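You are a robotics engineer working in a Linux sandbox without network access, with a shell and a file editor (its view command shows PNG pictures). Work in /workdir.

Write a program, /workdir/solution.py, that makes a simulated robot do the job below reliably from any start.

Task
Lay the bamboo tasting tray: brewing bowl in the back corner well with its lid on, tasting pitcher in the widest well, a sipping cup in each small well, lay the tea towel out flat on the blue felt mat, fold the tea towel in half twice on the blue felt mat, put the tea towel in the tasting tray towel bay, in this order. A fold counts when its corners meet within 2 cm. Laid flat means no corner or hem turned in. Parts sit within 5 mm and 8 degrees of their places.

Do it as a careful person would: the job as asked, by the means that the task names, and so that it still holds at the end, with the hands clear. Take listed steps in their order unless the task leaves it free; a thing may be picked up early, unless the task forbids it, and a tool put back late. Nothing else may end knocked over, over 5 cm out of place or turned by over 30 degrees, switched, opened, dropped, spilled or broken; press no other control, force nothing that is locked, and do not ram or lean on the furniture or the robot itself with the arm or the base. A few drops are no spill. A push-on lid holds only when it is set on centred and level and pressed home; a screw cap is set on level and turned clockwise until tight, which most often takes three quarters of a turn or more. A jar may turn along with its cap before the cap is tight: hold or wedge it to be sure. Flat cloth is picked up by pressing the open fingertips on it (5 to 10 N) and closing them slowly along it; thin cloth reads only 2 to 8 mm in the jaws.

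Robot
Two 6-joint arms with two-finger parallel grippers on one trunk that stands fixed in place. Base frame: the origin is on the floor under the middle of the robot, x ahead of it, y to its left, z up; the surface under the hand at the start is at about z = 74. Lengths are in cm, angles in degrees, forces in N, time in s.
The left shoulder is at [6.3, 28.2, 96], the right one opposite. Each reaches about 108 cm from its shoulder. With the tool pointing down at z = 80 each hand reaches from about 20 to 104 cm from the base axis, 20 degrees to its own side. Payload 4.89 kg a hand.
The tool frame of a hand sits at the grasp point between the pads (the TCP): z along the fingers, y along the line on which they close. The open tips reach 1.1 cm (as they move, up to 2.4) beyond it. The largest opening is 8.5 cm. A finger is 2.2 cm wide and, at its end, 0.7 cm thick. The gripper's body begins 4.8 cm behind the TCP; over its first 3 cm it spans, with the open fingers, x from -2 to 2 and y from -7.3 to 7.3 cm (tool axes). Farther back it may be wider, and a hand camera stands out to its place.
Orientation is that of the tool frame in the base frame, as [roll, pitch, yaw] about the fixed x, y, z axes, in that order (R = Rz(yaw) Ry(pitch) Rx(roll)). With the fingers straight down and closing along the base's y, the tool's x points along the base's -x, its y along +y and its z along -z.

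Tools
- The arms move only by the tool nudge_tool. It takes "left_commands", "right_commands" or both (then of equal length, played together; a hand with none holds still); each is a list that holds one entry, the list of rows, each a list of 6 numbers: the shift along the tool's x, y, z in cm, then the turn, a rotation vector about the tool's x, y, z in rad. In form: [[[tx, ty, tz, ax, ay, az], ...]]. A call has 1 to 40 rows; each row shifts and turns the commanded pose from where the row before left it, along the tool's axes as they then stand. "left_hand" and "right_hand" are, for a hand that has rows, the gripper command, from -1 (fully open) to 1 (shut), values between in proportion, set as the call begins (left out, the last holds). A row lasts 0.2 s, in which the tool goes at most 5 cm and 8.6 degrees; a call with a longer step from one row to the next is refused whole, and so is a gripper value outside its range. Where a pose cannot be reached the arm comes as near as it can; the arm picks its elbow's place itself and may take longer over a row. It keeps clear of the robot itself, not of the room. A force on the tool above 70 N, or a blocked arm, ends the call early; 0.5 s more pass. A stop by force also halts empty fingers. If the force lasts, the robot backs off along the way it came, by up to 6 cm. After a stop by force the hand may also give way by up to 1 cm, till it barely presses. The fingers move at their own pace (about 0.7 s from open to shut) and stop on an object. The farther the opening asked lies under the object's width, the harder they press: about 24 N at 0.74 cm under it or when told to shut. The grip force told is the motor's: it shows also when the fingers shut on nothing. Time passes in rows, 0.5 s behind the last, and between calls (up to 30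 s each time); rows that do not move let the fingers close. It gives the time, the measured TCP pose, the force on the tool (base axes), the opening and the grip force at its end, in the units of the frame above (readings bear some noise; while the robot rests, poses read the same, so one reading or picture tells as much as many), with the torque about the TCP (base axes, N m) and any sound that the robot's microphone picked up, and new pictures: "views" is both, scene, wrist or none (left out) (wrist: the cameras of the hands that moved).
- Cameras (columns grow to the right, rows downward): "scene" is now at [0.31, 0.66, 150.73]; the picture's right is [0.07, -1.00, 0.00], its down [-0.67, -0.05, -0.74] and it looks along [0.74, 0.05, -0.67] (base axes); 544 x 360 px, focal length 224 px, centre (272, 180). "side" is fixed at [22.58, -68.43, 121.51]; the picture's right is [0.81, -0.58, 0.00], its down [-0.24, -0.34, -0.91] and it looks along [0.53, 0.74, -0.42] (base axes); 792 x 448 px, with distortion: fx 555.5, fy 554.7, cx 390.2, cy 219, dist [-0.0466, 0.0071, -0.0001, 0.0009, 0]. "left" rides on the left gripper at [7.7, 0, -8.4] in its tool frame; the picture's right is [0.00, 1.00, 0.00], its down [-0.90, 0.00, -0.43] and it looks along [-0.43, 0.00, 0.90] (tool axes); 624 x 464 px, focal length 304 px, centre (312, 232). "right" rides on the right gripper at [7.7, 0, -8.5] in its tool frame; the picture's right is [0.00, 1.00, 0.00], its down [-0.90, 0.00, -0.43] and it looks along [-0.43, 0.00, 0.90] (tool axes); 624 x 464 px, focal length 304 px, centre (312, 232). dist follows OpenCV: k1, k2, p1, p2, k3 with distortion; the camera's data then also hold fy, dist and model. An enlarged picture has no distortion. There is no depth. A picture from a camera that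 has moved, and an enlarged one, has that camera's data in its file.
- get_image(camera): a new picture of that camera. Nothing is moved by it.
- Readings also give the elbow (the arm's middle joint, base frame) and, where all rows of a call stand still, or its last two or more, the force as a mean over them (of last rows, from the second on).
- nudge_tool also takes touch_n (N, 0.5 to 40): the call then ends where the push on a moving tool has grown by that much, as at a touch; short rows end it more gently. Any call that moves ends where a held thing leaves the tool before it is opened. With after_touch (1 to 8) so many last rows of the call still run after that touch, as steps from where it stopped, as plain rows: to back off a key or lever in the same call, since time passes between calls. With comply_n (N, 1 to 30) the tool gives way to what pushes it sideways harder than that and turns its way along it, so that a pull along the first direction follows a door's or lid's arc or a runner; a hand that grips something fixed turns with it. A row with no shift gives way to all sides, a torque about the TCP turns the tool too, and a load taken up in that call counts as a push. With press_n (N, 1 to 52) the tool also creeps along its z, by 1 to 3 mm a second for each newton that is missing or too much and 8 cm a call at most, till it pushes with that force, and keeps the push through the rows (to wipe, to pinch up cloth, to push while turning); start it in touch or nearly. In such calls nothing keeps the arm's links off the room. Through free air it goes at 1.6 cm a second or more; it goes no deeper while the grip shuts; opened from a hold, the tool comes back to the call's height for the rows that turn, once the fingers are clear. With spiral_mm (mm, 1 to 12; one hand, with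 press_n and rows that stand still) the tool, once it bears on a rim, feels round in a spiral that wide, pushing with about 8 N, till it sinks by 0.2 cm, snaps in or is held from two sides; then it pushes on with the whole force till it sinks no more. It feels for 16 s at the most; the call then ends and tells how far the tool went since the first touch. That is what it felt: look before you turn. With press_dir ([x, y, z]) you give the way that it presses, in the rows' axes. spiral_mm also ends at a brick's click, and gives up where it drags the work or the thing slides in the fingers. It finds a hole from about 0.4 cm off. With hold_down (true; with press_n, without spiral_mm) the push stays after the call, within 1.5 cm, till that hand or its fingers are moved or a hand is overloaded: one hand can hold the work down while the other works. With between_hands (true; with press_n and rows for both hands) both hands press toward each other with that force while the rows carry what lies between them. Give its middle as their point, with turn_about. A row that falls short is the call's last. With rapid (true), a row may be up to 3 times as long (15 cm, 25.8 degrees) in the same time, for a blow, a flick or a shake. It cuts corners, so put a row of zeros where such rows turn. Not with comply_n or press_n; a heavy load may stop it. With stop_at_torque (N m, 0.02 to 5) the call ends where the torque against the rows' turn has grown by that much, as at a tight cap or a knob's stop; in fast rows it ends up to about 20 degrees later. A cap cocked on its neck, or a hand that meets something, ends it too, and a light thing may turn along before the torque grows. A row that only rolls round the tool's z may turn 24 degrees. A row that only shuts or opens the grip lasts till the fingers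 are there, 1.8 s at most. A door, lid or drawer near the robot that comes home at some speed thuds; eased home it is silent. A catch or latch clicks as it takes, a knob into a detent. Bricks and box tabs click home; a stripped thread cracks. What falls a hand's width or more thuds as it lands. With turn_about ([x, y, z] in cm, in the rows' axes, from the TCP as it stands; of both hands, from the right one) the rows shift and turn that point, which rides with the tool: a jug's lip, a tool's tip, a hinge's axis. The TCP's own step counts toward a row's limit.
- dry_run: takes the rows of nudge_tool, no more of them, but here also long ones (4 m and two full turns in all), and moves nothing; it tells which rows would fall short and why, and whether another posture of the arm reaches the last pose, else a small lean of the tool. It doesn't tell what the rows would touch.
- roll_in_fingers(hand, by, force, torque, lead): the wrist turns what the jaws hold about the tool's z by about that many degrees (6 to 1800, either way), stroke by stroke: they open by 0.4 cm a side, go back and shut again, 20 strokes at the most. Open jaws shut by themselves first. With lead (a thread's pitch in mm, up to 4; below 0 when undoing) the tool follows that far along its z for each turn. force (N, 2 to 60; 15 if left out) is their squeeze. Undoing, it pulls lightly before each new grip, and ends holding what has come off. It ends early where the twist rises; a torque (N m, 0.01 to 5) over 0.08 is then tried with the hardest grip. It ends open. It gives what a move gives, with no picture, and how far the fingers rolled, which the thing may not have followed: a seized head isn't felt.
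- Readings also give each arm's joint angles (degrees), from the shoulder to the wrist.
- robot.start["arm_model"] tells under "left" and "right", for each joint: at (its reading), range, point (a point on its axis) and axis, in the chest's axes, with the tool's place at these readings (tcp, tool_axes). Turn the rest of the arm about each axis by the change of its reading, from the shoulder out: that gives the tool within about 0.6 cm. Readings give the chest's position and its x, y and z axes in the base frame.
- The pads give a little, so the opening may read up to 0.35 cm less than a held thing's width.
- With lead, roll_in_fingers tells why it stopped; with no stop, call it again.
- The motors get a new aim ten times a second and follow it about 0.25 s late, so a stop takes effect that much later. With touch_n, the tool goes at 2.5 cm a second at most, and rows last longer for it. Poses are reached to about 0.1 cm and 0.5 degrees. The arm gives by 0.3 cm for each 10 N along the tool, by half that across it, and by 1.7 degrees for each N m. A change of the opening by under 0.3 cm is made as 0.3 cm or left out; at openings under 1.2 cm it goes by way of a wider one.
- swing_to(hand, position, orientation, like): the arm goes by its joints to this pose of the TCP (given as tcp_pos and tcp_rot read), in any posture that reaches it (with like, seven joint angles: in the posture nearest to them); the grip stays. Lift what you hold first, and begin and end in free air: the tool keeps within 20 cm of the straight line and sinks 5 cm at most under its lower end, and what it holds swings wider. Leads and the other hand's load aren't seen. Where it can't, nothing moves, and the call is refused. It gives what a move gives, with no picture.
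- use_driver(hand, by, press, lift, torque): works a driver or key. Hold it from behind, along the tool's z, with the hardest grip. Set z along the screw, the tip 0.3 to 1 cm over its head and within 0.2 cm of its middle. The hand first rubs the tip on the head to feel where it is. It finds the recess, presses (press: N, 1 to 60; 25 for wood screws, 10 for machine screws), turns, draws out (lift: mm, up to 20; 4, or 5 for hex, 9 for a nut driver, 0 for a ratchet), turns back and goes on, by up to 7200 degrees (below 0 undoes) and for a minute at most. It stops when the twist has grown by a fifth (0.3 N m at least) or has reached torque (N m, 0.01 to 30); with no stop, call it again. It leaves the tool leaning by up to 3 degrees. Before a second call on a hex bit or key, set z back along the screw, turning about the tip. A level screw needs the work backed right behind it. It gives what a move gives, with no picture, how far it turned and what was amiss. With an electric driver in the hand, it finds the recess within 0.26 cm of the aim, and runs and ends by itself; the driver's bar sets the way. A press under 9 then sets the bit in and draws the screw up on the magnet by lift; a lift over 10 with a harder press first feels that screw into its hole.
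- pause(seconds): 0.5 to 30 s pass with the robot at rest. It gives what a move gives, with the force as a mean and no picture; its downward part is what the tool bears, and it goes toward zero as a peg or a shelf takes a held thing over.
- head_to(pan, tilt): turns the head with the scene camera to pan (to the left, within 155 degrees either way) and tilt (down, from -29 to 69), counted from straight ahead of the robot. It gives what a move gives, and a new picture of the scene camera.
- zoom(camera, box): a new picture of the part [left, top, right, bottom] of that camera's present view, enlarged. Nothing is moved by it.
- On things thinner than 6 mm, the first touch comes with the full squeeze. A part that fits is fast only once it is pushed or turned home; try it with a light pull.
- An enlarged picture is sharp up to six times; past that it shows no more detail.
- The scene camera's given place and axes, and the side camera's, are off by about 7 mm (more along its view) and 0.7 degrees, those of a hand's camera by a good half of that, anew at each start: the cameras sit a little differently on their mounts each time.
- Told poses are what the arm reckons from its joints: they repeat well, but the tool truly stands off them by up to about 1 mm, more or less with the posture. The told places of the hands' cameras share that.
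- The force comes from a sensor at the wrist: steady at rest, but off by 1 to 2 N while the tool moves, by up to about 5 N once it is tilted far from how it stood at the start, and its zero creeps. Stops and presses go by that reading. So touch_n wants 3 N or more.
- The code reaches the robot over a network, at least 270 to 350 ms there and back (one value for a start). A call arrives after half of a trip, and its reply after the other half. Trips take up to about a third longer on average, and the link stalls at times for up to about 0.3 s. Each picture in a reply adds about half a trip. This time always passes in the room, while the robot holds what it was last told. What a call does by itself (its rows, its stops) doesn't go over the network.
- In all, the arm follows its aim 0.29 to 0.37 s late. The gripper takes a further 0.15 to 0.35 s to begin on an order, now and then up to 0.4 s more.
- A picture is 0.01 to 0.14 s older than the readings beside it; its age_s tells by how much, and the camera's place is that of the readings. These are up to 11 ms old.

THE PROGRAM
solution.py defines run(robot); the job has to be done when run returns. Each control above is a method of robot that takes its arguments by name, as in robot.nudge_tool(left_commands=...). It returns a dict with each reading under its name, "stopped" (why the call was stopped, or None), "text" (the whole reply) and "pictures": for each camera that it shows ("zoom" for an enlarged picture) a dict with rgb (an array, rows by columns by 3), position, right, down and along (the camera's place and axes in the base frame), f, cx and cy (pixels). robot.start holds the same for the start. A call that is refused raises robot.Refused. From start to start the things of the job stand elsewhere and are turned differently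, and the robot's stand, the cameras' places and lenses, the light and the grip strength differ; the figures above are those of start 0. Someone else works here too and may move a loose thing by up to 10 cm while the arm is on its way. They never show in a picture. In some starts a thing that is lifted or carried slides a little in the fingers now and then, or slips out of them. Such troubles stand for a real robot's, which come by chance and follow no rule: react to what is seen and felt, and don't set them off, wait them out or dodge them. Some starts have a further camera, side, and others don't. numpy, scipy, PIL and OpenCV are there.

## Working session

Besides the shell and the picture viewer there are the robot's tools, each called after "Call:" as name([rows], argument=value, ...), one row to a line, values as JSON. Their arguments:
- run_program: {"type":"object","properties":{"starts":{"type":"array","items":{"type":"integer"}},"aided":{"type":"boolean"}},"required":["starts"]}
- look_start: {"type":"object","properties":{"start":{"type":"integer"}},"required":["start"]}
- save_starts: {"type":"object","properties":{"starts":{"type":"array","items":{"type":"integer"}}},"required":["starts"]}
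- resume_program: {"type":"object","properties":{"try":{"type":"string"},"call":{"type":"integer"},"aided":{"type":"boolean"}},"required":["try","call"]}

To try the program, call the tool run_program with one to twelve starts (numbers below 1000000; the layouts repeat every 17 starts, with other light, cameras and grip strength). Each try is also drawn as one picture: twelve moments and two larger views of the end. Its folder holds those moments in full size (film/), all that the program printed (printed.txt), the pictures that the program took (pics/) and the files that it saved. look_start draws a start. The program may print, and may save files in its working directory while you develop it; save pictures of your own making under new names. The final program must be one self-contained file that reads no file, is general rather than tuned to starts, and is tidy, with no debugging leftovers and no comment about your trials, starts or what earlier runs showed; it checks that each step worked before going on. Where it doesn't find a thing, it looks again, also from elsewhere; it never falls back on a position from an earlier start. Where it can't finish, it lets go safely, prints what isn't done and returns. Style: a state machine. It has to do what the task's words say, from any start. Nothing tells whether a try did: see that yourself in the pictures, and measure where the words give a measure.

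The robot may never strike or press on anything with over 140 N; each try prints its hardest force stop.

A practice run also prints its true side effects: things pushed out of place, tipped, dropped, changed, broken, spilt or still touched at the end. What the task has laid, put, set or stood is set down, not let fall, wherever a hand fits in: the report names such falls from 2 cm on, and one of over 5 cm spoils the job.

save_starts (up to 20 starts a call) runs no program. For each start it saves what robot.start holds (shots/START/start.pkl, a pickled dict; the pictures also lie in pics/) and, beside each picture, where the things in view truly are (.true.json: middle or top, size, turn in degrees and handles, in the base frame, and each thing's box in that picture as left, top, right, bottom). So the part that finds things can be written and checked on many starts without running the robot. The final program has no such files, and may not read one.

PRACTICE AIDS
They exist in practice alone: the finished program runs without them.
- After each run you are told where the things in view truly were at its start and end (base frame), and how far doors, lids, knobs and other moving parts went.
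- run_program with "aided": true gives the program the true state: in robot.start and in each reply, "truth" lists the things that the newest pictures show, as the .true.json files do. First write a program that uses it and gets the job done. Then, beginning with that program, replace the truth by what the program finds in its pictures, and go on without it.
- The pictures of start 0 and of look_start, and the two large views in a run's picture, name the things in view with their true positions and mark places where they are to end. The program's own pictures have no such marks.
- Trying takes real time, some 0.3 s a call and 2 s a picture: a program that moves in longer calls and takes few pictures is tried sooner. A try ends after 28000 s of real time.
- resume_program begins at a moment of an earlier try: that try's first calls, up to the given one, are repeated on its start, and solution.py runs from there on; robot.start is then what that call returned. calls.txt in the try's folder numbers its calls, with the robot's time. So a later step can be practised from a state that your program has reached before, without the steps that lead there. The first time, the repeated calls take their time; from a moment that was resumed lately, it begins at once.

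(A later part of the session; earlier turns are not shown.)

```bash
cd /workdir && cat src/p3_tray.py
```

```text
# ---------------------------------------------------------------- the tray and the tea things

@dataclass(frozen=True)
class Kind:
    """A round tea thing: its circular edges as (radius, height), and where the pads take it."""
    name: str
    count: int
    radius: float
    height: float
    edges: tuple
    grip_width: float
    bite: float
    blue: bool = False


BOWL = Kind("brewing bowl", 1, 3.2, 4.8, ((3.2, 4.8), (2.97, 4.8)), 6.35, 2.0)
LID = Kind("lid", 1, 3.25, 2.58, ((3.23, 0.72), (1.02, 2.58), (0.82, 2.58)), 2.0, 0.82)
PITCHER = Kind("tasting pitcher", 1, 2.6, 4.8, ((2.51, 4.8), (2.2, 4.8)), 5.0, 2.2)
CUP = Kind("sipping cup", 2, 2.4, 2.75, ((2.36, 2.65), (2.06, 2.7)), 4.75, 1.7, blue=True)
KINDS = (BOWL, LID, PITCHER, CUP)

TRAY_SIZE = np.array([21.6, 35.6])
TRAY_WALL = 0.6
RIM_Z, DECK_Z, WELL_Z, BAY_Z = TABLE_Z + 2.2, TABLE_Z + 1.8, TABLE_Z + 1.3, TABLE_Z + 0.6
DECK_EDGE = 3.5
LID_SEAT = 4.2
LEAST_SCORE = 0.29
LEAST_SAMENESS = 0.4
HOVER = 10.0
# The wells in the tray's axes, in the order in which they are filled, with their radii.
WELLS = ((BOWL, (5.0, 13.5), 2.15), (PITCHER, (5.0, 6.8), 2.6), (CUP, (-5.0, 13.5), 1.85), (CUP, (-5.0, 6.8), 1.85))


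@dataclass
class Thing:
    kind: Kind
    foot: np.ndarray
    score: float = 1.0

    @property
    def top(self):
        return self.foot[2] + self.kind.height

    @property
    def rim(self):
        return lifted(self.foot[:2] + self.kind.radius * direction(np.arange(0, 360, 15)).T, self.top)

    def clearance(self, points):
        return float(np.maximum(np.linalg.norm(points[:, :2] - self.foot[:2], axis=1) - self.kind.radius,
                                points[:, 2] - self.top).min())


class Patch:
    """A horizontal grid onto which pictures are laid; its first index runs along x."""

    def __init__(self, centre, half, step):
        self.step = step
        count = 2 * np.round(np.broadcast_to(half, 2) / step).astype(int) + 1
        self.low = np.asarray(centre, float)[:2] - step * (count // 2)
        self.points = self.place(np.moveaxis(np.indices(count), 0, -1))
        self.known_edges = {}

    def place(self, index):
        return self.low + self.step * np.asarray(index, float)

    def seen(self, view, image, z):
        return view.sample(image, lifted(self.points, z))

    def edges(self, views, z):
        """Edges at height z, summed over the views: their doubled angles as complex numbers, and the views' count."""
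        if z in self.known_edges:
            return self.known_edges[z]
        field, count = 0, 0
        for view in views:
            image = cv2.GaussianBlur(self.seen(view, view.rgb, z), (0, 0), 0.06 / self.step)
            slope = (cv2.Sobel(image, -1, 0, 1) + 1j * cv2.Sobel(image, -1, 1, 0)) / (8 * self.step)
            strongest = cv2.dilate((np.abs(slope) ** 2).mean(-1), np.ones((2 * round(0.12 / self.step) + 1,) * 2))
            faint = 0.25 * (image.mean(-1) + 0.1)
            clear = cv2.erode(self.seen(view, view.clear, z), np.ones((7, 7)))
            field = field + clear * (slope ** 2).mean(-1) / (strongest + faint ** 2)
            count = count + clear
        self.known_edges[z] = field, count
        return field, count

    def ring_fit(self, edges, radius):
        """For every centre, how well the edges follow a circle of that radius, from -1 to 1."""
        offset = Patch((0, 0), radius + 2 * self.step, self.step).points @ (1, 1j)
        ring = np.maximum(1 - np.abs(np.abs(offset) - radius) / self.step, 0)
        ring /= ring.sum()
        spokes = ring * np.exp(2j * np.angle(offset))
        field, count = edges
        fit = correlate(field.real, spokes.real) + correlate(field.imag, spokes.imag)
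        return fit / np.maximum(correlate(count, ring), 0.7)

    def peak(self, field):
        """The place of a field's highest value, between the grid's points."""
        index = np.array(np.unravel_index(np.argmax(field), field.shape))
        around = np.pad(field, 1, mode="edge")[index[0]:index[0] + 3, index[1]:index[1] + 3]
        lines = np.array([around[:, 1], around[1]])
        return self.place(index + (lines[:, 2] - lines[:, 0]) / (2 * lines @ (-1, 2, -1) + 1e-6))


def correlate(field, kernel):
    return cv2.filter2D(field.astype(np.float32), -1, kernel, borderType=cv2.BORDER_CONSTANT)


def likeness(patch, views, kind, foot_z):
    """For every place of the patch, how much the pictures look like that thing standing there."""
    weights = np.sqrt([radius for radius, _ in kind.edges])
    fit = np.average([patch.ring_fit(patch.edges(views, foot_z + height), radius)
                      for radius, height in kind.edges], 0, weights)
    radius, height = kind.edges[0]
    right, count = 0, 0
    for view in views:
        colour = view.coloured(BLUE) if kind.blue else (view.hsv[..., 1] < 0.22).astype(np.float32)
        right = right + patch.seen(view, colour * view.clear, foot_z + height)
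        count = count + patch.seen(view, view.clear, foot_z + height)
    disc = (np.linalg.norm(Patch((0, 0), radius, patch.step).points, axis=-1) < radius).astype(np.float32)
    return fit * np.clip(correlate(right, disc) / (0.6 * correlate(count, disc) + 1), 0, 1)


def locate(views, kind, foot, reach):
    """The best match for a thing of this kind within reach of a place."""
    patch = Patch(foot, reach + kind.radius + 0.5, 0.06)
    field = likeness(patch, views, kind, foot[2]) * (np.abs(patch.points - foot[:2]).max(-1) <= reach)
    return Thing(kind, lifted(patch.peak(field), foot[2]), float(field.max()))


def find_things(views, area, tray, mat):
    """The tea things that stand upright in an area, on the table, the mat or the tray."""
    table = Patch(area.centre, area.size / 2, 0.12)
    deck, bay = (Patch(tray.at(0, middle), 13.0, 0.12) for middle in (10.5, -6.8))
    floors = [(table, TABLE_Z, tray.outside(table.points) > 1, KINDS),
              (deck, WELL_Z, tray.outside(deck.points) < 0, KINDS),
              (deck, WELL_Z + LID_SEAT, tray.outside(deck.points) < 0, [LID]),
              (bay, BAY_Z, bay_of(tray).outside(bay.points) < 0, KINDS)]
    matches = []
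    for patch, z, where, kinds in floors:
        for kind in kinds:
            field = likeness(patch, views, kind, z) * where
            for xy in patch.place(np.argwhere((field > 0.2) & (field == ndimage.maximum_filter(field, 25)))):
                matches.append(locate(views, kind, lifted(xy, MAT_Z if mat.outside(xy) < 0 else z), 0.5))
    things = []
    for match in sorted(matches, key=lambda thing: -thing.score):
        if (match.score > LEAST_SCORE and sum(thing.kind is match.kind for thing in things) < match.kind.count
                and all(dist(thing.foot[:2], match.foot[:2]) > 4.2 or stacked(thing, match) for thing in things)):
            things.append(match)
    return things


def spout_heading(views, pitcher):
    """The heading in which the bright rim bulges outward."""
    angles = np.arange(0.0, 360.0, 2.0)
    points = lifted(pitcher.foot[:2] + np.multiply.outer([2.25, 2.62, 2.95], direction(angles).T), pitcher.top)
    bulge = sum((view.sample(view.rgb, points).mean(-1).T @ (-0.7, 1, -0.3)) * view.sample(view.clear, points).min(0)
                for view in views)
    return angles[np.argmax(ndimage.gaussian_filter1d(bulge, 3, mode="wrap"))]


def sameness(before, after, thing):
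    """How alike a held thing looks in two pictures of the hand's camera; it falls if the thing slides."""
    inside = before.clear - before.without(thing.rim).clear
    details = [np.tanh(cv2.Laplacian(cv2.GaussianBlur(np.log(view.rgb.mean(-1) + 0.05), (0, 0), 2.0), -1) / 0.005)
               for view in (before, after)]
    return np.corrcoef(*(detail[inside > 0] for detail in details))[0, 1]


def bay_of(tray):
    near = TRAY_WALL - TRAY_SIZE[1] / 2
    return Rect(tray.at(0, (near + DECK_EDGE) / 2), tray.yaw,
                np.array([TRAY_SIZE[0] - 2 * TRAY_WALL, DECK_EDGE - near]))


def tray_clearance(tray, points):
    beside = np.maximum(tray.outside(points), -bay_of(tray).outside(points))
    return float(np.maximum(beside, points[:, 2] - RIM_Z + 0.6).min())


def stacked(first, second):
    return {first.kind, second.kind} == {BOWL, LID} and abs(first.foot[2] - second.foot[2]) > LID_SEAT - 1


def tray_edges():
    """Points on the tray's edges in its own axes, with the edges' normals, by height."""
    def outline(half):
        along = np.linspace(-0.95, 0.95, 24)
        return [(point * half, normal) for side in (-1, 1) for t in along
                for point, normal in ((np.array([side, t]), 0.0), (np.array([t, side]), 90.0))]

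    deck = [(np.add(centre, radius * direction(angle)), angle)
            for _, centre, radius in WELLS for angle in range(0, 360, 15)]
    deck += [(np.array([x, DECK_EDGE]), 90.0) for x in np.linspace(-9, 9, 24)]
    return {RIM_Z: outline(TRAY_SIZE / 2) + outline(TRAY_SIZE / 2 - TRAY_WALL), DECK_Z: deck}


def rough_place(views, colour, z, area, narrowest):
    """The rectangle round the largest stretch of a colour in an area, leaving out narrow parts."""
    patch = Patch(area.centre, area.size / 2, 0.4)
    votes = sum(patch.seen(view, view.coloured(colour) * view.clear, z) for view in views)
    count = sum(patch.seen(view, view.clear, z) for view in views)
    brush = np.ones((round(narrowest / patch.step),) * 2)
    mask = largest(ndimage.binary_opening(ndimage.binary_closing(votes > 0.5 * count + 0.01), brush))
    return Rect.around(patch.points[mask]) if mask.sum() * patch.step ** 2 > 150 else None


def fit_tray(views, guess, reach):
    """The tray's pose that suits the pictures' edges best near a guess, and how well it does."""
    patch = Patch(guess.centre, 21 + reach, 0.08)
    layers = [(patch.edges(views, z), np.array([point for point, _ in model]) @ (1, 1j),
               np.radians([normal for _, normal in model])) for z, model in tray_edges().items()]

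    def fit(poses):
        spin = np.exp(1j * np.radians(poses[:, 2:]))
        total = seen = 0
        for (field, count), points, normals in layers:
            at = points * spin + (poses[:, :2] @ (1, 1j))[:, None]
            index = np.round((np.dstack([at.real, at.imag]) - patch.low) / patch.step).astype(int)
            index = tuple(np.clip(index, 0, len(field) - 1).transpose(2, 0, 1))
            total = total + (field[index] * np.exp(-2j * normals) / spin ** 2).real.sum(1)
            seen = seen + count[index].sum(1)
        return total / np.maximum(seen, 40)

    best = np.r_[guess.centre, guess.yaw]
    for span, steps in ((reach, round(reach / 0.14)), (0.2, 5)):
        line = np.linspace(-span, span, 2 * steps + 1)
        poses = best + np.array(list(product(line, line, 3 * line)))
        scores = np.concatenate([fit(part) for part in np.array_split(poses, 1 + len(poses) // 2000)])
        best = poses[np.argmax(scores)]
    return Rect(best[:2], best[2], TRAY_SIZE), scores.max()


def find_tray(views, area, last_seen):
    """The tray, with the deck at the end that its second axis points to."""
    if last_seen is not None:
        tray, score = fit_tray(views, last_seen, 0.45)
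        if score > 1.3 * LEAST_SCORE:
            return tray
    rough = rough_place(views, BAMBOO, RIM_Z, area, 1.2)
    if rough is None:
        return None
    yaw = rough.yaw + (90 if rough.size[0] > rough.size[1] else 0)
    tray, score = max((fit_tray(views, Rect(rough.centre, yaw + flip, TRAY_SIZE), 1.4) for flip in (0, 180)),
                      key=lambda result: result[1])
    return tray if score > LEAST_SCORE else None
```

```bash
cd /workdir && wc -l src/*.py && cat src/p0_geometry.py src/p1_robot.py src/p2_mat.py
```

```text
  134 src/p0_geometry.py
  293 src/p1_robot.py
   68 src/p2_mat.py
  246 src/p3_tray.py
  111 src/p4_serve.py
  161 src/p5_towel.py
  345 src/p6_cloth.py
  106 src/p7_fold.py
  375 src/p8_job.py
 1839 total
"""Lay the bamboo tasting tray, then spread, fold and stow the tea towel.

Lengths are in cm, angles in degrees, places in the robot's base frame.
"""
from collections import Counter
from dataclasses import dataclass, replace
from functools import cached_property
from itertools import combinations, permutations, product

import cv2
import numpy as np
from scipy import ndimage
from scipy.optimize import least_squares
from scipy.spatial.transform import Rotation

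HANDS = ("left", "right")
SIDE = {"left": 1.0, "right": -1.0}
UP = np.array([0.0, 0.0, 1.0])
FINGERS_DOWN = np.diag([-1.0, 1.0, -1.0])
TABLE_Z, TABLE_THICKNESS = 74.0, 2.4
MAX_OPENING = 8.5
MAT_Z = TABLE_Z + 0.4
# How far the walls stand off the table's back and left edges.
WALL_GAP = 1.7
# The clearance that the arms keep from the walls and from each other.
LEAST_ROOM = 0.3

# Colours as hue, spread of the hue and least saturation.
BLUE = (222, 25, 0.25)
BAMBOO = (36, 13, 0.28)
RED = (5, 17, 0.30)


class Trouble(Exception):
    """A step cannot be carried out."""


class Lost(Trouble):
    """The towel is not where it was looked for."""


# ---------------------------------------------------------------- geometry

def unit(v):
    v = np.asarray(v, float)
    return v / max(np.linalg.norm(v), 1e-9)


def dist(a, b):
    return float(np.linalg.norm(np.asarray(a, float) - b))


def heading(v):
    return float(np.degrees(np.arctan2(v[1], v[0])))


def direction(angle):
    return np.array([np.cos(np.radians(angle)), np.sin(np.radians(angle))])


def wrap(angle, period=360.0):
    return (angle + period / 2) % period - period / 2


def lifted(xy, z):
    """Points of the plane, put at height z."""
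    xy = np.asarray(xy, float)[..., :2]
    return np.concatenate([xy, np.broadcast_to(z, xy.shape[:-1])[..., None]], -1)


def turn(axis, angle):
    return Rotation.from_rotvec(unit(axis) * np.radians(angle)).as_matrix()


def tool_down(yaw=0.0, lean=0.0):
    """Fingers down and closing across the heading yaw; a positive lean points them along it."""
    return turn(UP, yaw) @ turn((0, -1, 0), lean) @ FINGERS_DOWN


def tip_reach(opening):
    """How far the fingertips stand beyond the TCP."""
    return 2.4 - 5.7 * (1 - np.sqrt(1 - ((opening / 2 - 0.55) / 5.7) ** 2))


def gripper_points(position, rotation, opening):
    """Points on the outside of the fingers, the gripper's body and the camera."""
    tip, pad = tip_reach(opening), opening / 2
    profile = [(1.1, pad, tip), (1.1, pad + 0.7, tip), (1.1, pad + 0.9, tip - 1.5), (1.1, pad + 1.3, tip - 3),
               (1.6, pad + 2.8, tip - 4.5), (2.0, pad + 3.1, -4.8), (2.0, pad / 2, -4.8), (10.0, 2.2, -8.0)]
    local = [(x * across, y * side, z) for x, y, z in profile for across in (-1, 0, 1) for side in (-1, 1)
             if x < 5 or across > 0]
    return position + np.array(local) @ rotation.T


def beads(a, b, radius, count):
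    """A capsule as rows of x, y, z, radius."""
    return np.column_stack([np.linspace(a, b, count), np.full(count, radius)])


def gap(first, second):
    """The least clearance between two sets of spheres."""
    apart = np.linalg.norm(first[:, None, :3] - second[None, :, :3], axis=-1)
    return float((apart - first[:, None, 3] - second[None, :, 3]).min())


@dataclass
class Rect:
    """A rectangle in the plane; size[0] runs along the heading yaw."""
    centre: np.ndarray
    yaw: float
    size: np.ndarray

    @classmethod
    def around(cls, points):
        """The smallest rectangle round the points, with its yaw within 45 degrees of straight ahead."""
        centre, size, angle = cv2.minAreaRect(np.asarray(points, np.float32))
        yaw = wrap(angle, 90.0)
        return cls(np.array(centre), yaw, np.array(size if round((angle - yaw) / 90) % 2 == 0 else size[::-1]))

    @property
    def axes(self):
        return np.array([direction(self.yaw), direction(self.yaw + 90)])

    def at(self, *local):
        return self.centre + np.array(local) @ self.axes

    def local(self, points):
        return (np.asarray(points, float)[..., :2] - self.centre) @ self.axes.T

    def outside(self, points):
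        """How far the points lie outside the rectangle; negative inside."""
        return (np.abs(self.local(points)) - self.size / 2).max(-1)




# ---------------------------------------------------------------- arms and cameras

class Arm:
    """Closed-form kinematics of one arm, in the elbow-up posture that it starts in."""

    def __init__(self, start, hand):
        model = start["arm_model"][hand]
        point, axis = np.array(model["point"]), np.array(model["axis"])
        self.base = point[0] + start["chest position"]
        self.side = SIDE[hand]
        across = axis[1]

        def in_plane(v):
            return np.linalg.norm(v - across * (v @ across))

        self.upper = in_plane(point[3] - point[1])
        self.fore = in_plane(point[4] - point[3])
        self.offset = abs((point[5] - point[0]) @ across)
        self.wrist_link = abs((point[6] - point[5]) @ axis[5])
        self.tool_link = abs((model["tcp"] - point[5]) @ axis[6])

    def solve(self, position, rotation):
        """The joints' places for a tool pose, the reach left over and the wrist's roll."""
        wrist = position - self.tool_link * rotation[:, 2]
        flat = (wrist - self.base)[:2]
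        swing = np.degrees(np.arcsin(min(1.0, self.offset / np.linalg.norm(flat))))
        ahead = lifted(direction(heading(flat) + self.side * swing), 0.0)
        left = np.cross(UP, ahead)
        link = unit(np.cross(rotation[:, 2], left))
        knuckle = wrist - self.wrist_link * link
        end = knuckle + self.side * self.offset * left
        span = dist(end, self.base)
        along = (span ** 2 + self.upper ** 2 - self.fore ** 2) / (2 * span)
        chord = unit(end - self.base)
        rise = np.sqrt(max(self.upper ** 2 - along ** 2, 0.0))
        return dict(wrist=wrist, knuckle=knuckle, end=end, outward=self.side * left,
                    elbow=self.base + along * chord + rise * np.cross(chord, left),
                    spare=self.upper + self.fore - span,
                    roll=np.degrees(np.arctan2(rotation[:, 1] @ link, -rotation[:, 0] @ link)))

    def reaches(self, position, rotation):
        joints = self.solve(position, rotation)
        return joints["spare"] > 0.3 and abs(joints["roll"]) < 171

    def blendable(self, position, rotation):
        """A pose as place, yaw and lean, so that blends of two never wind the wrist past its stop."""
        *_, z, w = Rotation.from_matrix(rotation @ FINGERS_DOWN).as_quat()
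        ahead = heading(position - self.base) + 10 * self.side
        yaw = ahead + wrap(np.degrees(2 * np.arctan2(z, w)) - ahead)
        lean = Rotation.from_matrix(turn(UP, -yaw) @ rotation @ FINGERS_DOWN).as_rotvec()
        return np.r_[position, np.radians(yaw), lean[:2]]

    @staticmethod
    def unblended(numbers):
        spin = Rotation.from_rotvec(numbers[3] * UP) * Rotation.from_rotvec([*numbers[4:], 0.0])
        return numbers[:3], spin.as_matrix() @ FINGERS_DOWN

    def spheres(self, position, rotation):
        """The forearm, the wrist, the gripper's body and the camera."""
        j = self.solve(position, rotation)
        link = unit(j["wrist"] - j["knuckle"])

        def on_tool(*local):
            return position + rotation @ local

        return np.vstack([
            beads(j["elbow"], j["elbow"] - 14 * j["outward"], 5.8, 3),
            beads(j["elbow"], j["end"], 4.2, 9),
            beads(j["end"] + 2 * j["outward"], j["knuckle"], 4.2, 5),
            beads(j["knuckle"] - 2 * link, j["wrist"], 4.2, 4),
            beads(j["wrist"] - 2 * rotation[:, 2], on_tool(0, 0, -11), 4.3, 5),
            beads(on_tool(0, -4.5, -6), on_tool(0, 4.5, -6), 2.6, 4),
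            beads(on_tool(8, 0, -9.5), on_tool(8, 0, -9.5), 3.0, 1)])


def white_balance(rgb):
    """Gains that make the pale, bright parts of a picture grey."""
    colours = rgb[::4, ::4].reshape(-1, 3) + 1.0
    pale = colours[colours.min(1) > 0.68 * colours.max(1)]
    if len(pale) < 200:
        return np.ones(3)
    pale = pale[pale.sum(1) >= np.percentile(pale.sum(1), 60)]
    return 1 / np.median(pale / pale.mean(1, keepdims=True), 0)


@dataclass
class View:
    """A picture with the pose and the lens of its camera."""
    rgb: np.ndarray
    position: np.ndarray
    axes: np.ndarray
    focal: float
    centre: np.ndarray
    clear: np.ndarray

    @classmethod
    def of(cls, picture, gains):
        axes = np.column_stack([picture["right"], picture["down"], picture["along"]])
        rgb = (picture["rgb"] * gains / 255).astype(np.float32)
        return cls(rgb, np.array(picture["position"], float), Rotation.from_matrix(axes).as_matrix(),
                   picture["f"], np.array([picture["cx"], picture["cy"]]), np.ones(rgb.shape[:2], np.float32))

    def without(self, points):
        """The same picture with the body that these points span marked as hiding what lies behind it."""
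        hull = cv2.convexHull(np.clip(self.project(points), -9999, 9999).astype(np.int32))
        return replace(self, clear=cv2.fillConvexPoly(self.clear.copy(), hull, 0.0))

    def without_fingers(self, position, rotation, opening=MAX_OPENING):
        tip, pad, view = tip_reach(opening), opening / 2, self
        boxes = [((-2.0, 2.0), (-7.6, 7.6), (-6.5, -4.7))]
        for side in (-1, 1):
            boxes.append(((-1.35, 1.35), (side * (pad - 0.2), side * (pad + 1.0)), (-3.5, tip + 0.25)))
            boxes.append(((-1.7, 1.7), (side * (pad - 0.5), side * (pad + 3.3)), (-5.0, tip - 4.1)))
        for box in boxes:
            view = view.without(position + np.array(list(product(*box))) @ rotation.T)
        return view

    @cached_property
    def hsv(self):
        return cv2.cvtColor(cv2.GaussianBlur(self.rgb, (0, 0), 0.8), cv2.COLOR_RGB2HSV)

    def coloured(self, colour):
        """1 where the picture shows that colour, else 0."""
        hue, spread, saturation = colour
        return ((np.abs(wrap(self.hsv[..., 0] - hue)) < spread) & (self.hsv[..., 1] > saturation)
                & (self.hsv[..., 2] > 0.07)).astype(np.float32)

    def shifted(self, error):
        """The same picture with a mounting error (cm and rad, in the camera's axes) taken out."""
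        return replace(self, position=self.position + self.axes @ error[:3],
                       axes=self.axes @ Rotation.from_rotvec(error[3:6]).as_matrix())

    def project(self, points):
        local = (np.asarray(points, float) - self.position) @ self.axes
        return self.centre + self.focal * local[..., :2] / np.maximum(local[..., 2:], 1e-3)

    def rays(self, pixels):
        return lifted((np.asarray(pixels, float) - self.centre) / self.focal, 1.0) @ self.axes.T

    def on_plane(self, pixels, z):
        rays = self.rays(pixels)
        return (self.position + rays * (z - self.position[2]) / rays[..., 2:])[..., :2]

    def sample(self, image, points, outside=0.0):
        """The values of an image of this view's size at a 2-D array of points."""
        uv = np.clip(self.project(points) - 0.5, -9, 9999).astype(np.float32)
        return cv2.remap(image, uv[..., 0], uv[..., 1], cv2.INTER_LINEAR,
                         borderMode=cv2.BORDER_CONSTANT, borderValue=(outside,) * 3)


class Body:
    """The robot's controls in terms of poses in the base frame. A path is a list of (position, rotation)."""

    def __init__(self, robot):
        self.robot = robot
        self.state = robot.start
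        self.arm = {hand: Arm(robot.start, hand) for hand in HANDS}
        self.camera_error = {hand: np.zeros(6) for hand in HANDS}
        self.gains = {name: white_balance(picture["rgb"]) for name, picture in robot.start["pictures"].items()}
        self.walls = np.full(2, np.inf)

    def position(self, hand):
        return np.array(self.state[hand + "_tcp_pos"], float)

    def rotation(self, hand):
        return Rotation.from_euler("xyz", self.state[hand + "_tcp_rot"], degrees=True).as_matrix()

    def pose(self, hand):
        return self.position(hand), self.rotation(hand)

    def opening(self, hand):
        return self.state[hand + "_grip_width"]

    def squeeze(self, hand):
        return self.state[hand + "_finger_force"]

    def force(self, hand):
        return np.array(self.state.get(hand + "_mean force", self.state[hand + "_ft_force"]), float)

    def look(self, hand):
        picture = self.robot.get_image(camera=hand)["pictures"][hand]
        view = View.of(picture, self.gains[hand]).shifted(self.camera_error[hand])
        return view.without_fingers(*self.pose(hand), self.opening(hand))

    def overview(self, pan=0):
        return View.of(self.robot.head_to(pan=pan, tilt=45)["pictures"]["scene"], self.gains["scene"])

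    def room(self, poses):
        """The least clearance of the arms from the walls and from each other; negative if out of reach."""
        if not all(self.arm[hand].reaches(*pose) for hand, pose in poses.items()):
            return -9.0
        balls = {hand: self.arm[hand].spheres(*poses.get(hand, self.pose(hand))) for hand in HANDS}
        return min(gap(*balls.values()), *((self.walls - balls[hand][:, :2] - balls[hand][:, 3:]).min()
                                           for hand in poses))

    def steps(self, paths, step=4.5, start=None):
        """The poses, row by row, that take the hands along their paths in step with each other."""
        now = {hand: self.arm[hand].blendable(*(start[hand] if start else self.pose(hand))) for hand in paths}
        steps = []
        for goals in zip(*paths.values()):
            ends = {hand: self.arm[hand].blendable(*goal) for hand, goal in zip(paths, goals)}
            legs = [ends[hand] - now[hand] for hand in paths]
            count = max(max(np.linalg.norm(leg[:3]) / step, (abs(leg[3]) + np.linalg.norm(leg[4:])) / 0.148)
                        for leg in legs)
            for share in np.linspace(0, 1, int(count) + 2)[1:]:
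                steps.append({hand: Arm.unblended(now[hand] + share * leg) for hand, leg in zip(paths, legs)})
            now = ends
        return steps

    def is_free(self, paths, start=None):
        """Whether the paths keep clear; from a tight spot they may lead out, but no further in."""
        before = self.room(start or {hand: self.pose(hand) for hand in paths})
        for poses in self.steps(paths, start=start):
            room = self.room(poses)
            if room < min(LEAST_ROOM, before - 0.02):
                return False
            before = room
        return before >= LEAST_ROOM

    def rows(self, paths, step):
        """Each hand's steps along its path as shifts and turns in the tool's axes."""
        rows = {hand: [] for hand in paths}
        last = {hand: self.pose(hand) for hand in paths}
        for poses in self.steps(paths, step):
            for hand, (position, rotation) in poses.items():
                before, axes = last[hand]
                rows[hand].append([*((position - before) @ axes).tolist(),
                                   *Rotation.from_matrix(axes.T @ rotation).as_rotvec().tolist()])
            last = poses
        return rows

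    def allows(self, paths):
        """Whether the robot itself finds a short way within its joints' ranges and clear of its own body."""
        call = {hand + "_commands": [part] for hand, part in self.rows(paths, 3.0).items()}
        return self.is_free(paths) and "fall short" not in self.robot.dry_run(**call)["text"]

    def move(self, paths, step=4.5, opening=None, settle=0, **options):
        """Follow the paths; gives the reason if the hands did not get to their ends."""
        rows = {hand: part + [[0.0] * 6] * settle for hand, part in self.rows(paths, step).items()}
        last = {hand: path[-1] if path else self.pose(hand) for hand, path in paths.items()}
        for first in range(0, len(next(iter(rows.values()))), 40):
            call = {hand + "_commands": [part[first:first + 40]] for hand, part in rows.items()}
            if opening is not None and first == 0:
                call.update({hand + "_hand": float(1 - 2 * opening / MAX_OPENING) for hand in rows})
            self.state = self.robot.nudge_tool(**call, **options)
            if self.state["stopped"]:
                return self.state["stopped"]
        if "press_n" not in options and any(
                dist(self.position(hand), position) > 1.0 or np.trace(self.rotation(hand).T @ rotation) < 2.99
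                for hand, (position, rotation) in last.items()):
            return "the arm fell short"
        return None

    def go(self, paths, **options):
        """A move through free air, which has to be possible and to arrive."""
        if not self.is_free(paths):
            raise Trouble("no free way for the arm")
        reason = self.move(paths, **options)
        if reason:
            raise Trouble(reason)

    def travel(self, hand, pose, **options):
        """Go to a pose above the table, by way of open space where the straight way is not free."""
        here, base = self.pose(hand), self.arm[hand].base
        z = max(here[0][2], pose[0][2], TABLE_Z + 20)
        ways = [[pose]]
        for hub in (lifted(base[:2] + 72 * unit((pose[0] - base)[:2]), z), np.array([68.0, 24.0 * SIDE[hand], z])):
            ways += [[(hub, here[1]), (hub, pose[1]), pose], [(hub, tool_down()), (hub, pose[1]), pose]]
        self.go({hand: next((way for way in ways if self.is_free({hand: way})), ways[0])}, **options)

    def travel_both(self, poses, **options):
        """Both hands go to poses above the table: together if they can, else one makes way for the other."""
        if self.is_free({hand: [pose] for hand, pose in poses.items()}):
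            return self.go({hand: [pose] for hand, pose in poses.items()}, **options)
        self.park(*HANDS)
        for hand, pose in poses.items():
            self.travel(hand, pose, **options)

    def park(self, *hands):
        """Take these hands, open, to their own sides, high above the table."""
        for hand in sorted(hands, key=lambda hand: -SIDE[hand] * self.position(hand)[1]):
            self.travel(hand, (np.array([64.0, 38.0 * SIDE[hand], TABLE_Z + 28]), tool_down()), opening=MAX_OPENING)

    def hold(self, hands, rows=1, **options):
        """Rows that stand still, for working the fingers or pressing."""
        return self.move({hand: [] for hand in hands}, settle=rows, **options)

    def shift(self, hands, by, **options):
        return self.move({hand: [(self.position(hand) + by, self.rotation(hand))] for hand in hands}, **options)


# ---------------------------------------------------------------- the mat and the cameras

def largest(mask):
    """The largest connected part of a mask."""
    labels, count = ndimage.label(mask)
    return labels == 1 + np.argmax(np.bincount(labels.ravel(), minlength=2)[1:]) if count else labels > 0


def mat_outline(view):
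    """Pixels on the mat's edge, where it borders on the bare table."""
    mat = ndimage.binary_fill_holes(largest(ndimage.binary_opening(view.coloured(BLUE) * view.clear > 0, iterations=2)))
    if mat.sum() < 2000:
        return np.zeros((0, 2))
    light = cv2.GaussianBlur(view.rgb[..., 0], (0, 0), 0.8)
    dark, bright = ndimage.minimum_filter(light, 9), ndimage.maximum_filter(light, 9)
    rim = ndimage.binary_dilation(mat, iterations=3) & ~ndimage.binary_erosion(mat, iterations=3)
    hidden = (view.clear == 0) | (view.coloured(RED) + view.coloured(BAMBOO) > 0)
    rim &= (bright > 1.6 * dark) & ~ndimage.binary_dilation(hidden, iterations=5, border_value=1)
    level = light - (dark + bright) / 2
    points = []
    for step in np.eye(2, dtype=int):
        following = np.roll(level, -step[::-1], (0, 1))
        rows, columns = np.nonzero(rim & (level * following < 0))
        share = level[rows, columns] / (level - following)[rows, columns]
        points.append(np.column_stack([columns, rows]) + 0.5 + share[:, None] * step)
    return np.vstack(points)


def calibrate(views, near):
    """A camera's mounting error and the mat, from the mat's outline in views with different headings."""
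    outlines = [mat_outline(view)[::3] for view in views]
    guess = rough_place(views, BLUE, MAT_Z, Rect(near, 0.0, np.full(2, 60.0)), 7.0)
    if guess is None or min(map(len, outlines)) < 50:
        return None

    def misses(p):
        """The outline's distances from the rectangle, as angles of view."""
        mat = Rect(p[6:8], p[8], p[9:])
        moved = [view.shifted(p) for view in views]
        return np.concatenate([mat.outside(view.on_plane(pixels, MAT_Z)) / (view.position[2] - MAT_Z)
                               for view, pixels in zip(moved, outlines)])

    def cost(p, tolerance):
        fit = tolerance * np.tanh(misses(p) / tolerance)
        return np.r_[fit / 0.0007 * np.sqrt(8 * len(views) / len(fit)), p[:3] / 0.5, p[3:6] / 0.007]

    p = np.r_[np.zeros(6), guess.centre, guess.yaw, guess.size]
    for tolerance in (0.03, 0.01, 0.003):
        p = least_squares(cost, p, args=(tolerance,), x_scale="jac").x
    if np.percentile(np.abs(misses(p)), 60) > 0.003:
        return None
    return p[:6], Rect(p[6:8], p[8], p[9:])


def table_edge(views, start, way):
    """The x or y at which the light table top ends, going that way from a place."""
    line = start + np.multiply.outer(np.arange(0, 40, 0.1), way)
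    points = lifted(line[:, None] + np.multiply.outer(np.linspace(-15, 15, 61), way[::-1]), TABLE_Z)
    slopes = np.ma.hstack([np.ma.masked_where(
        cv2.erode(view.sample(view.clear, points), np.ones((15, 1))) < 0.99,
        ndimage.gaussian_filter1d(np.log(view.sample(view.rgb, points).mean(-1) + 0.05), 2, 0, order=1))
        for view in views])
    fall = -np.ma.median(slopes, 1).filled(0) * (slopes.count(1) > 20)
    if fall.max() < 0.015:
        raise Trouble("the table's edge is not to be seen")
    return line[np.argmax(fall)] @ np.abs(way)
```

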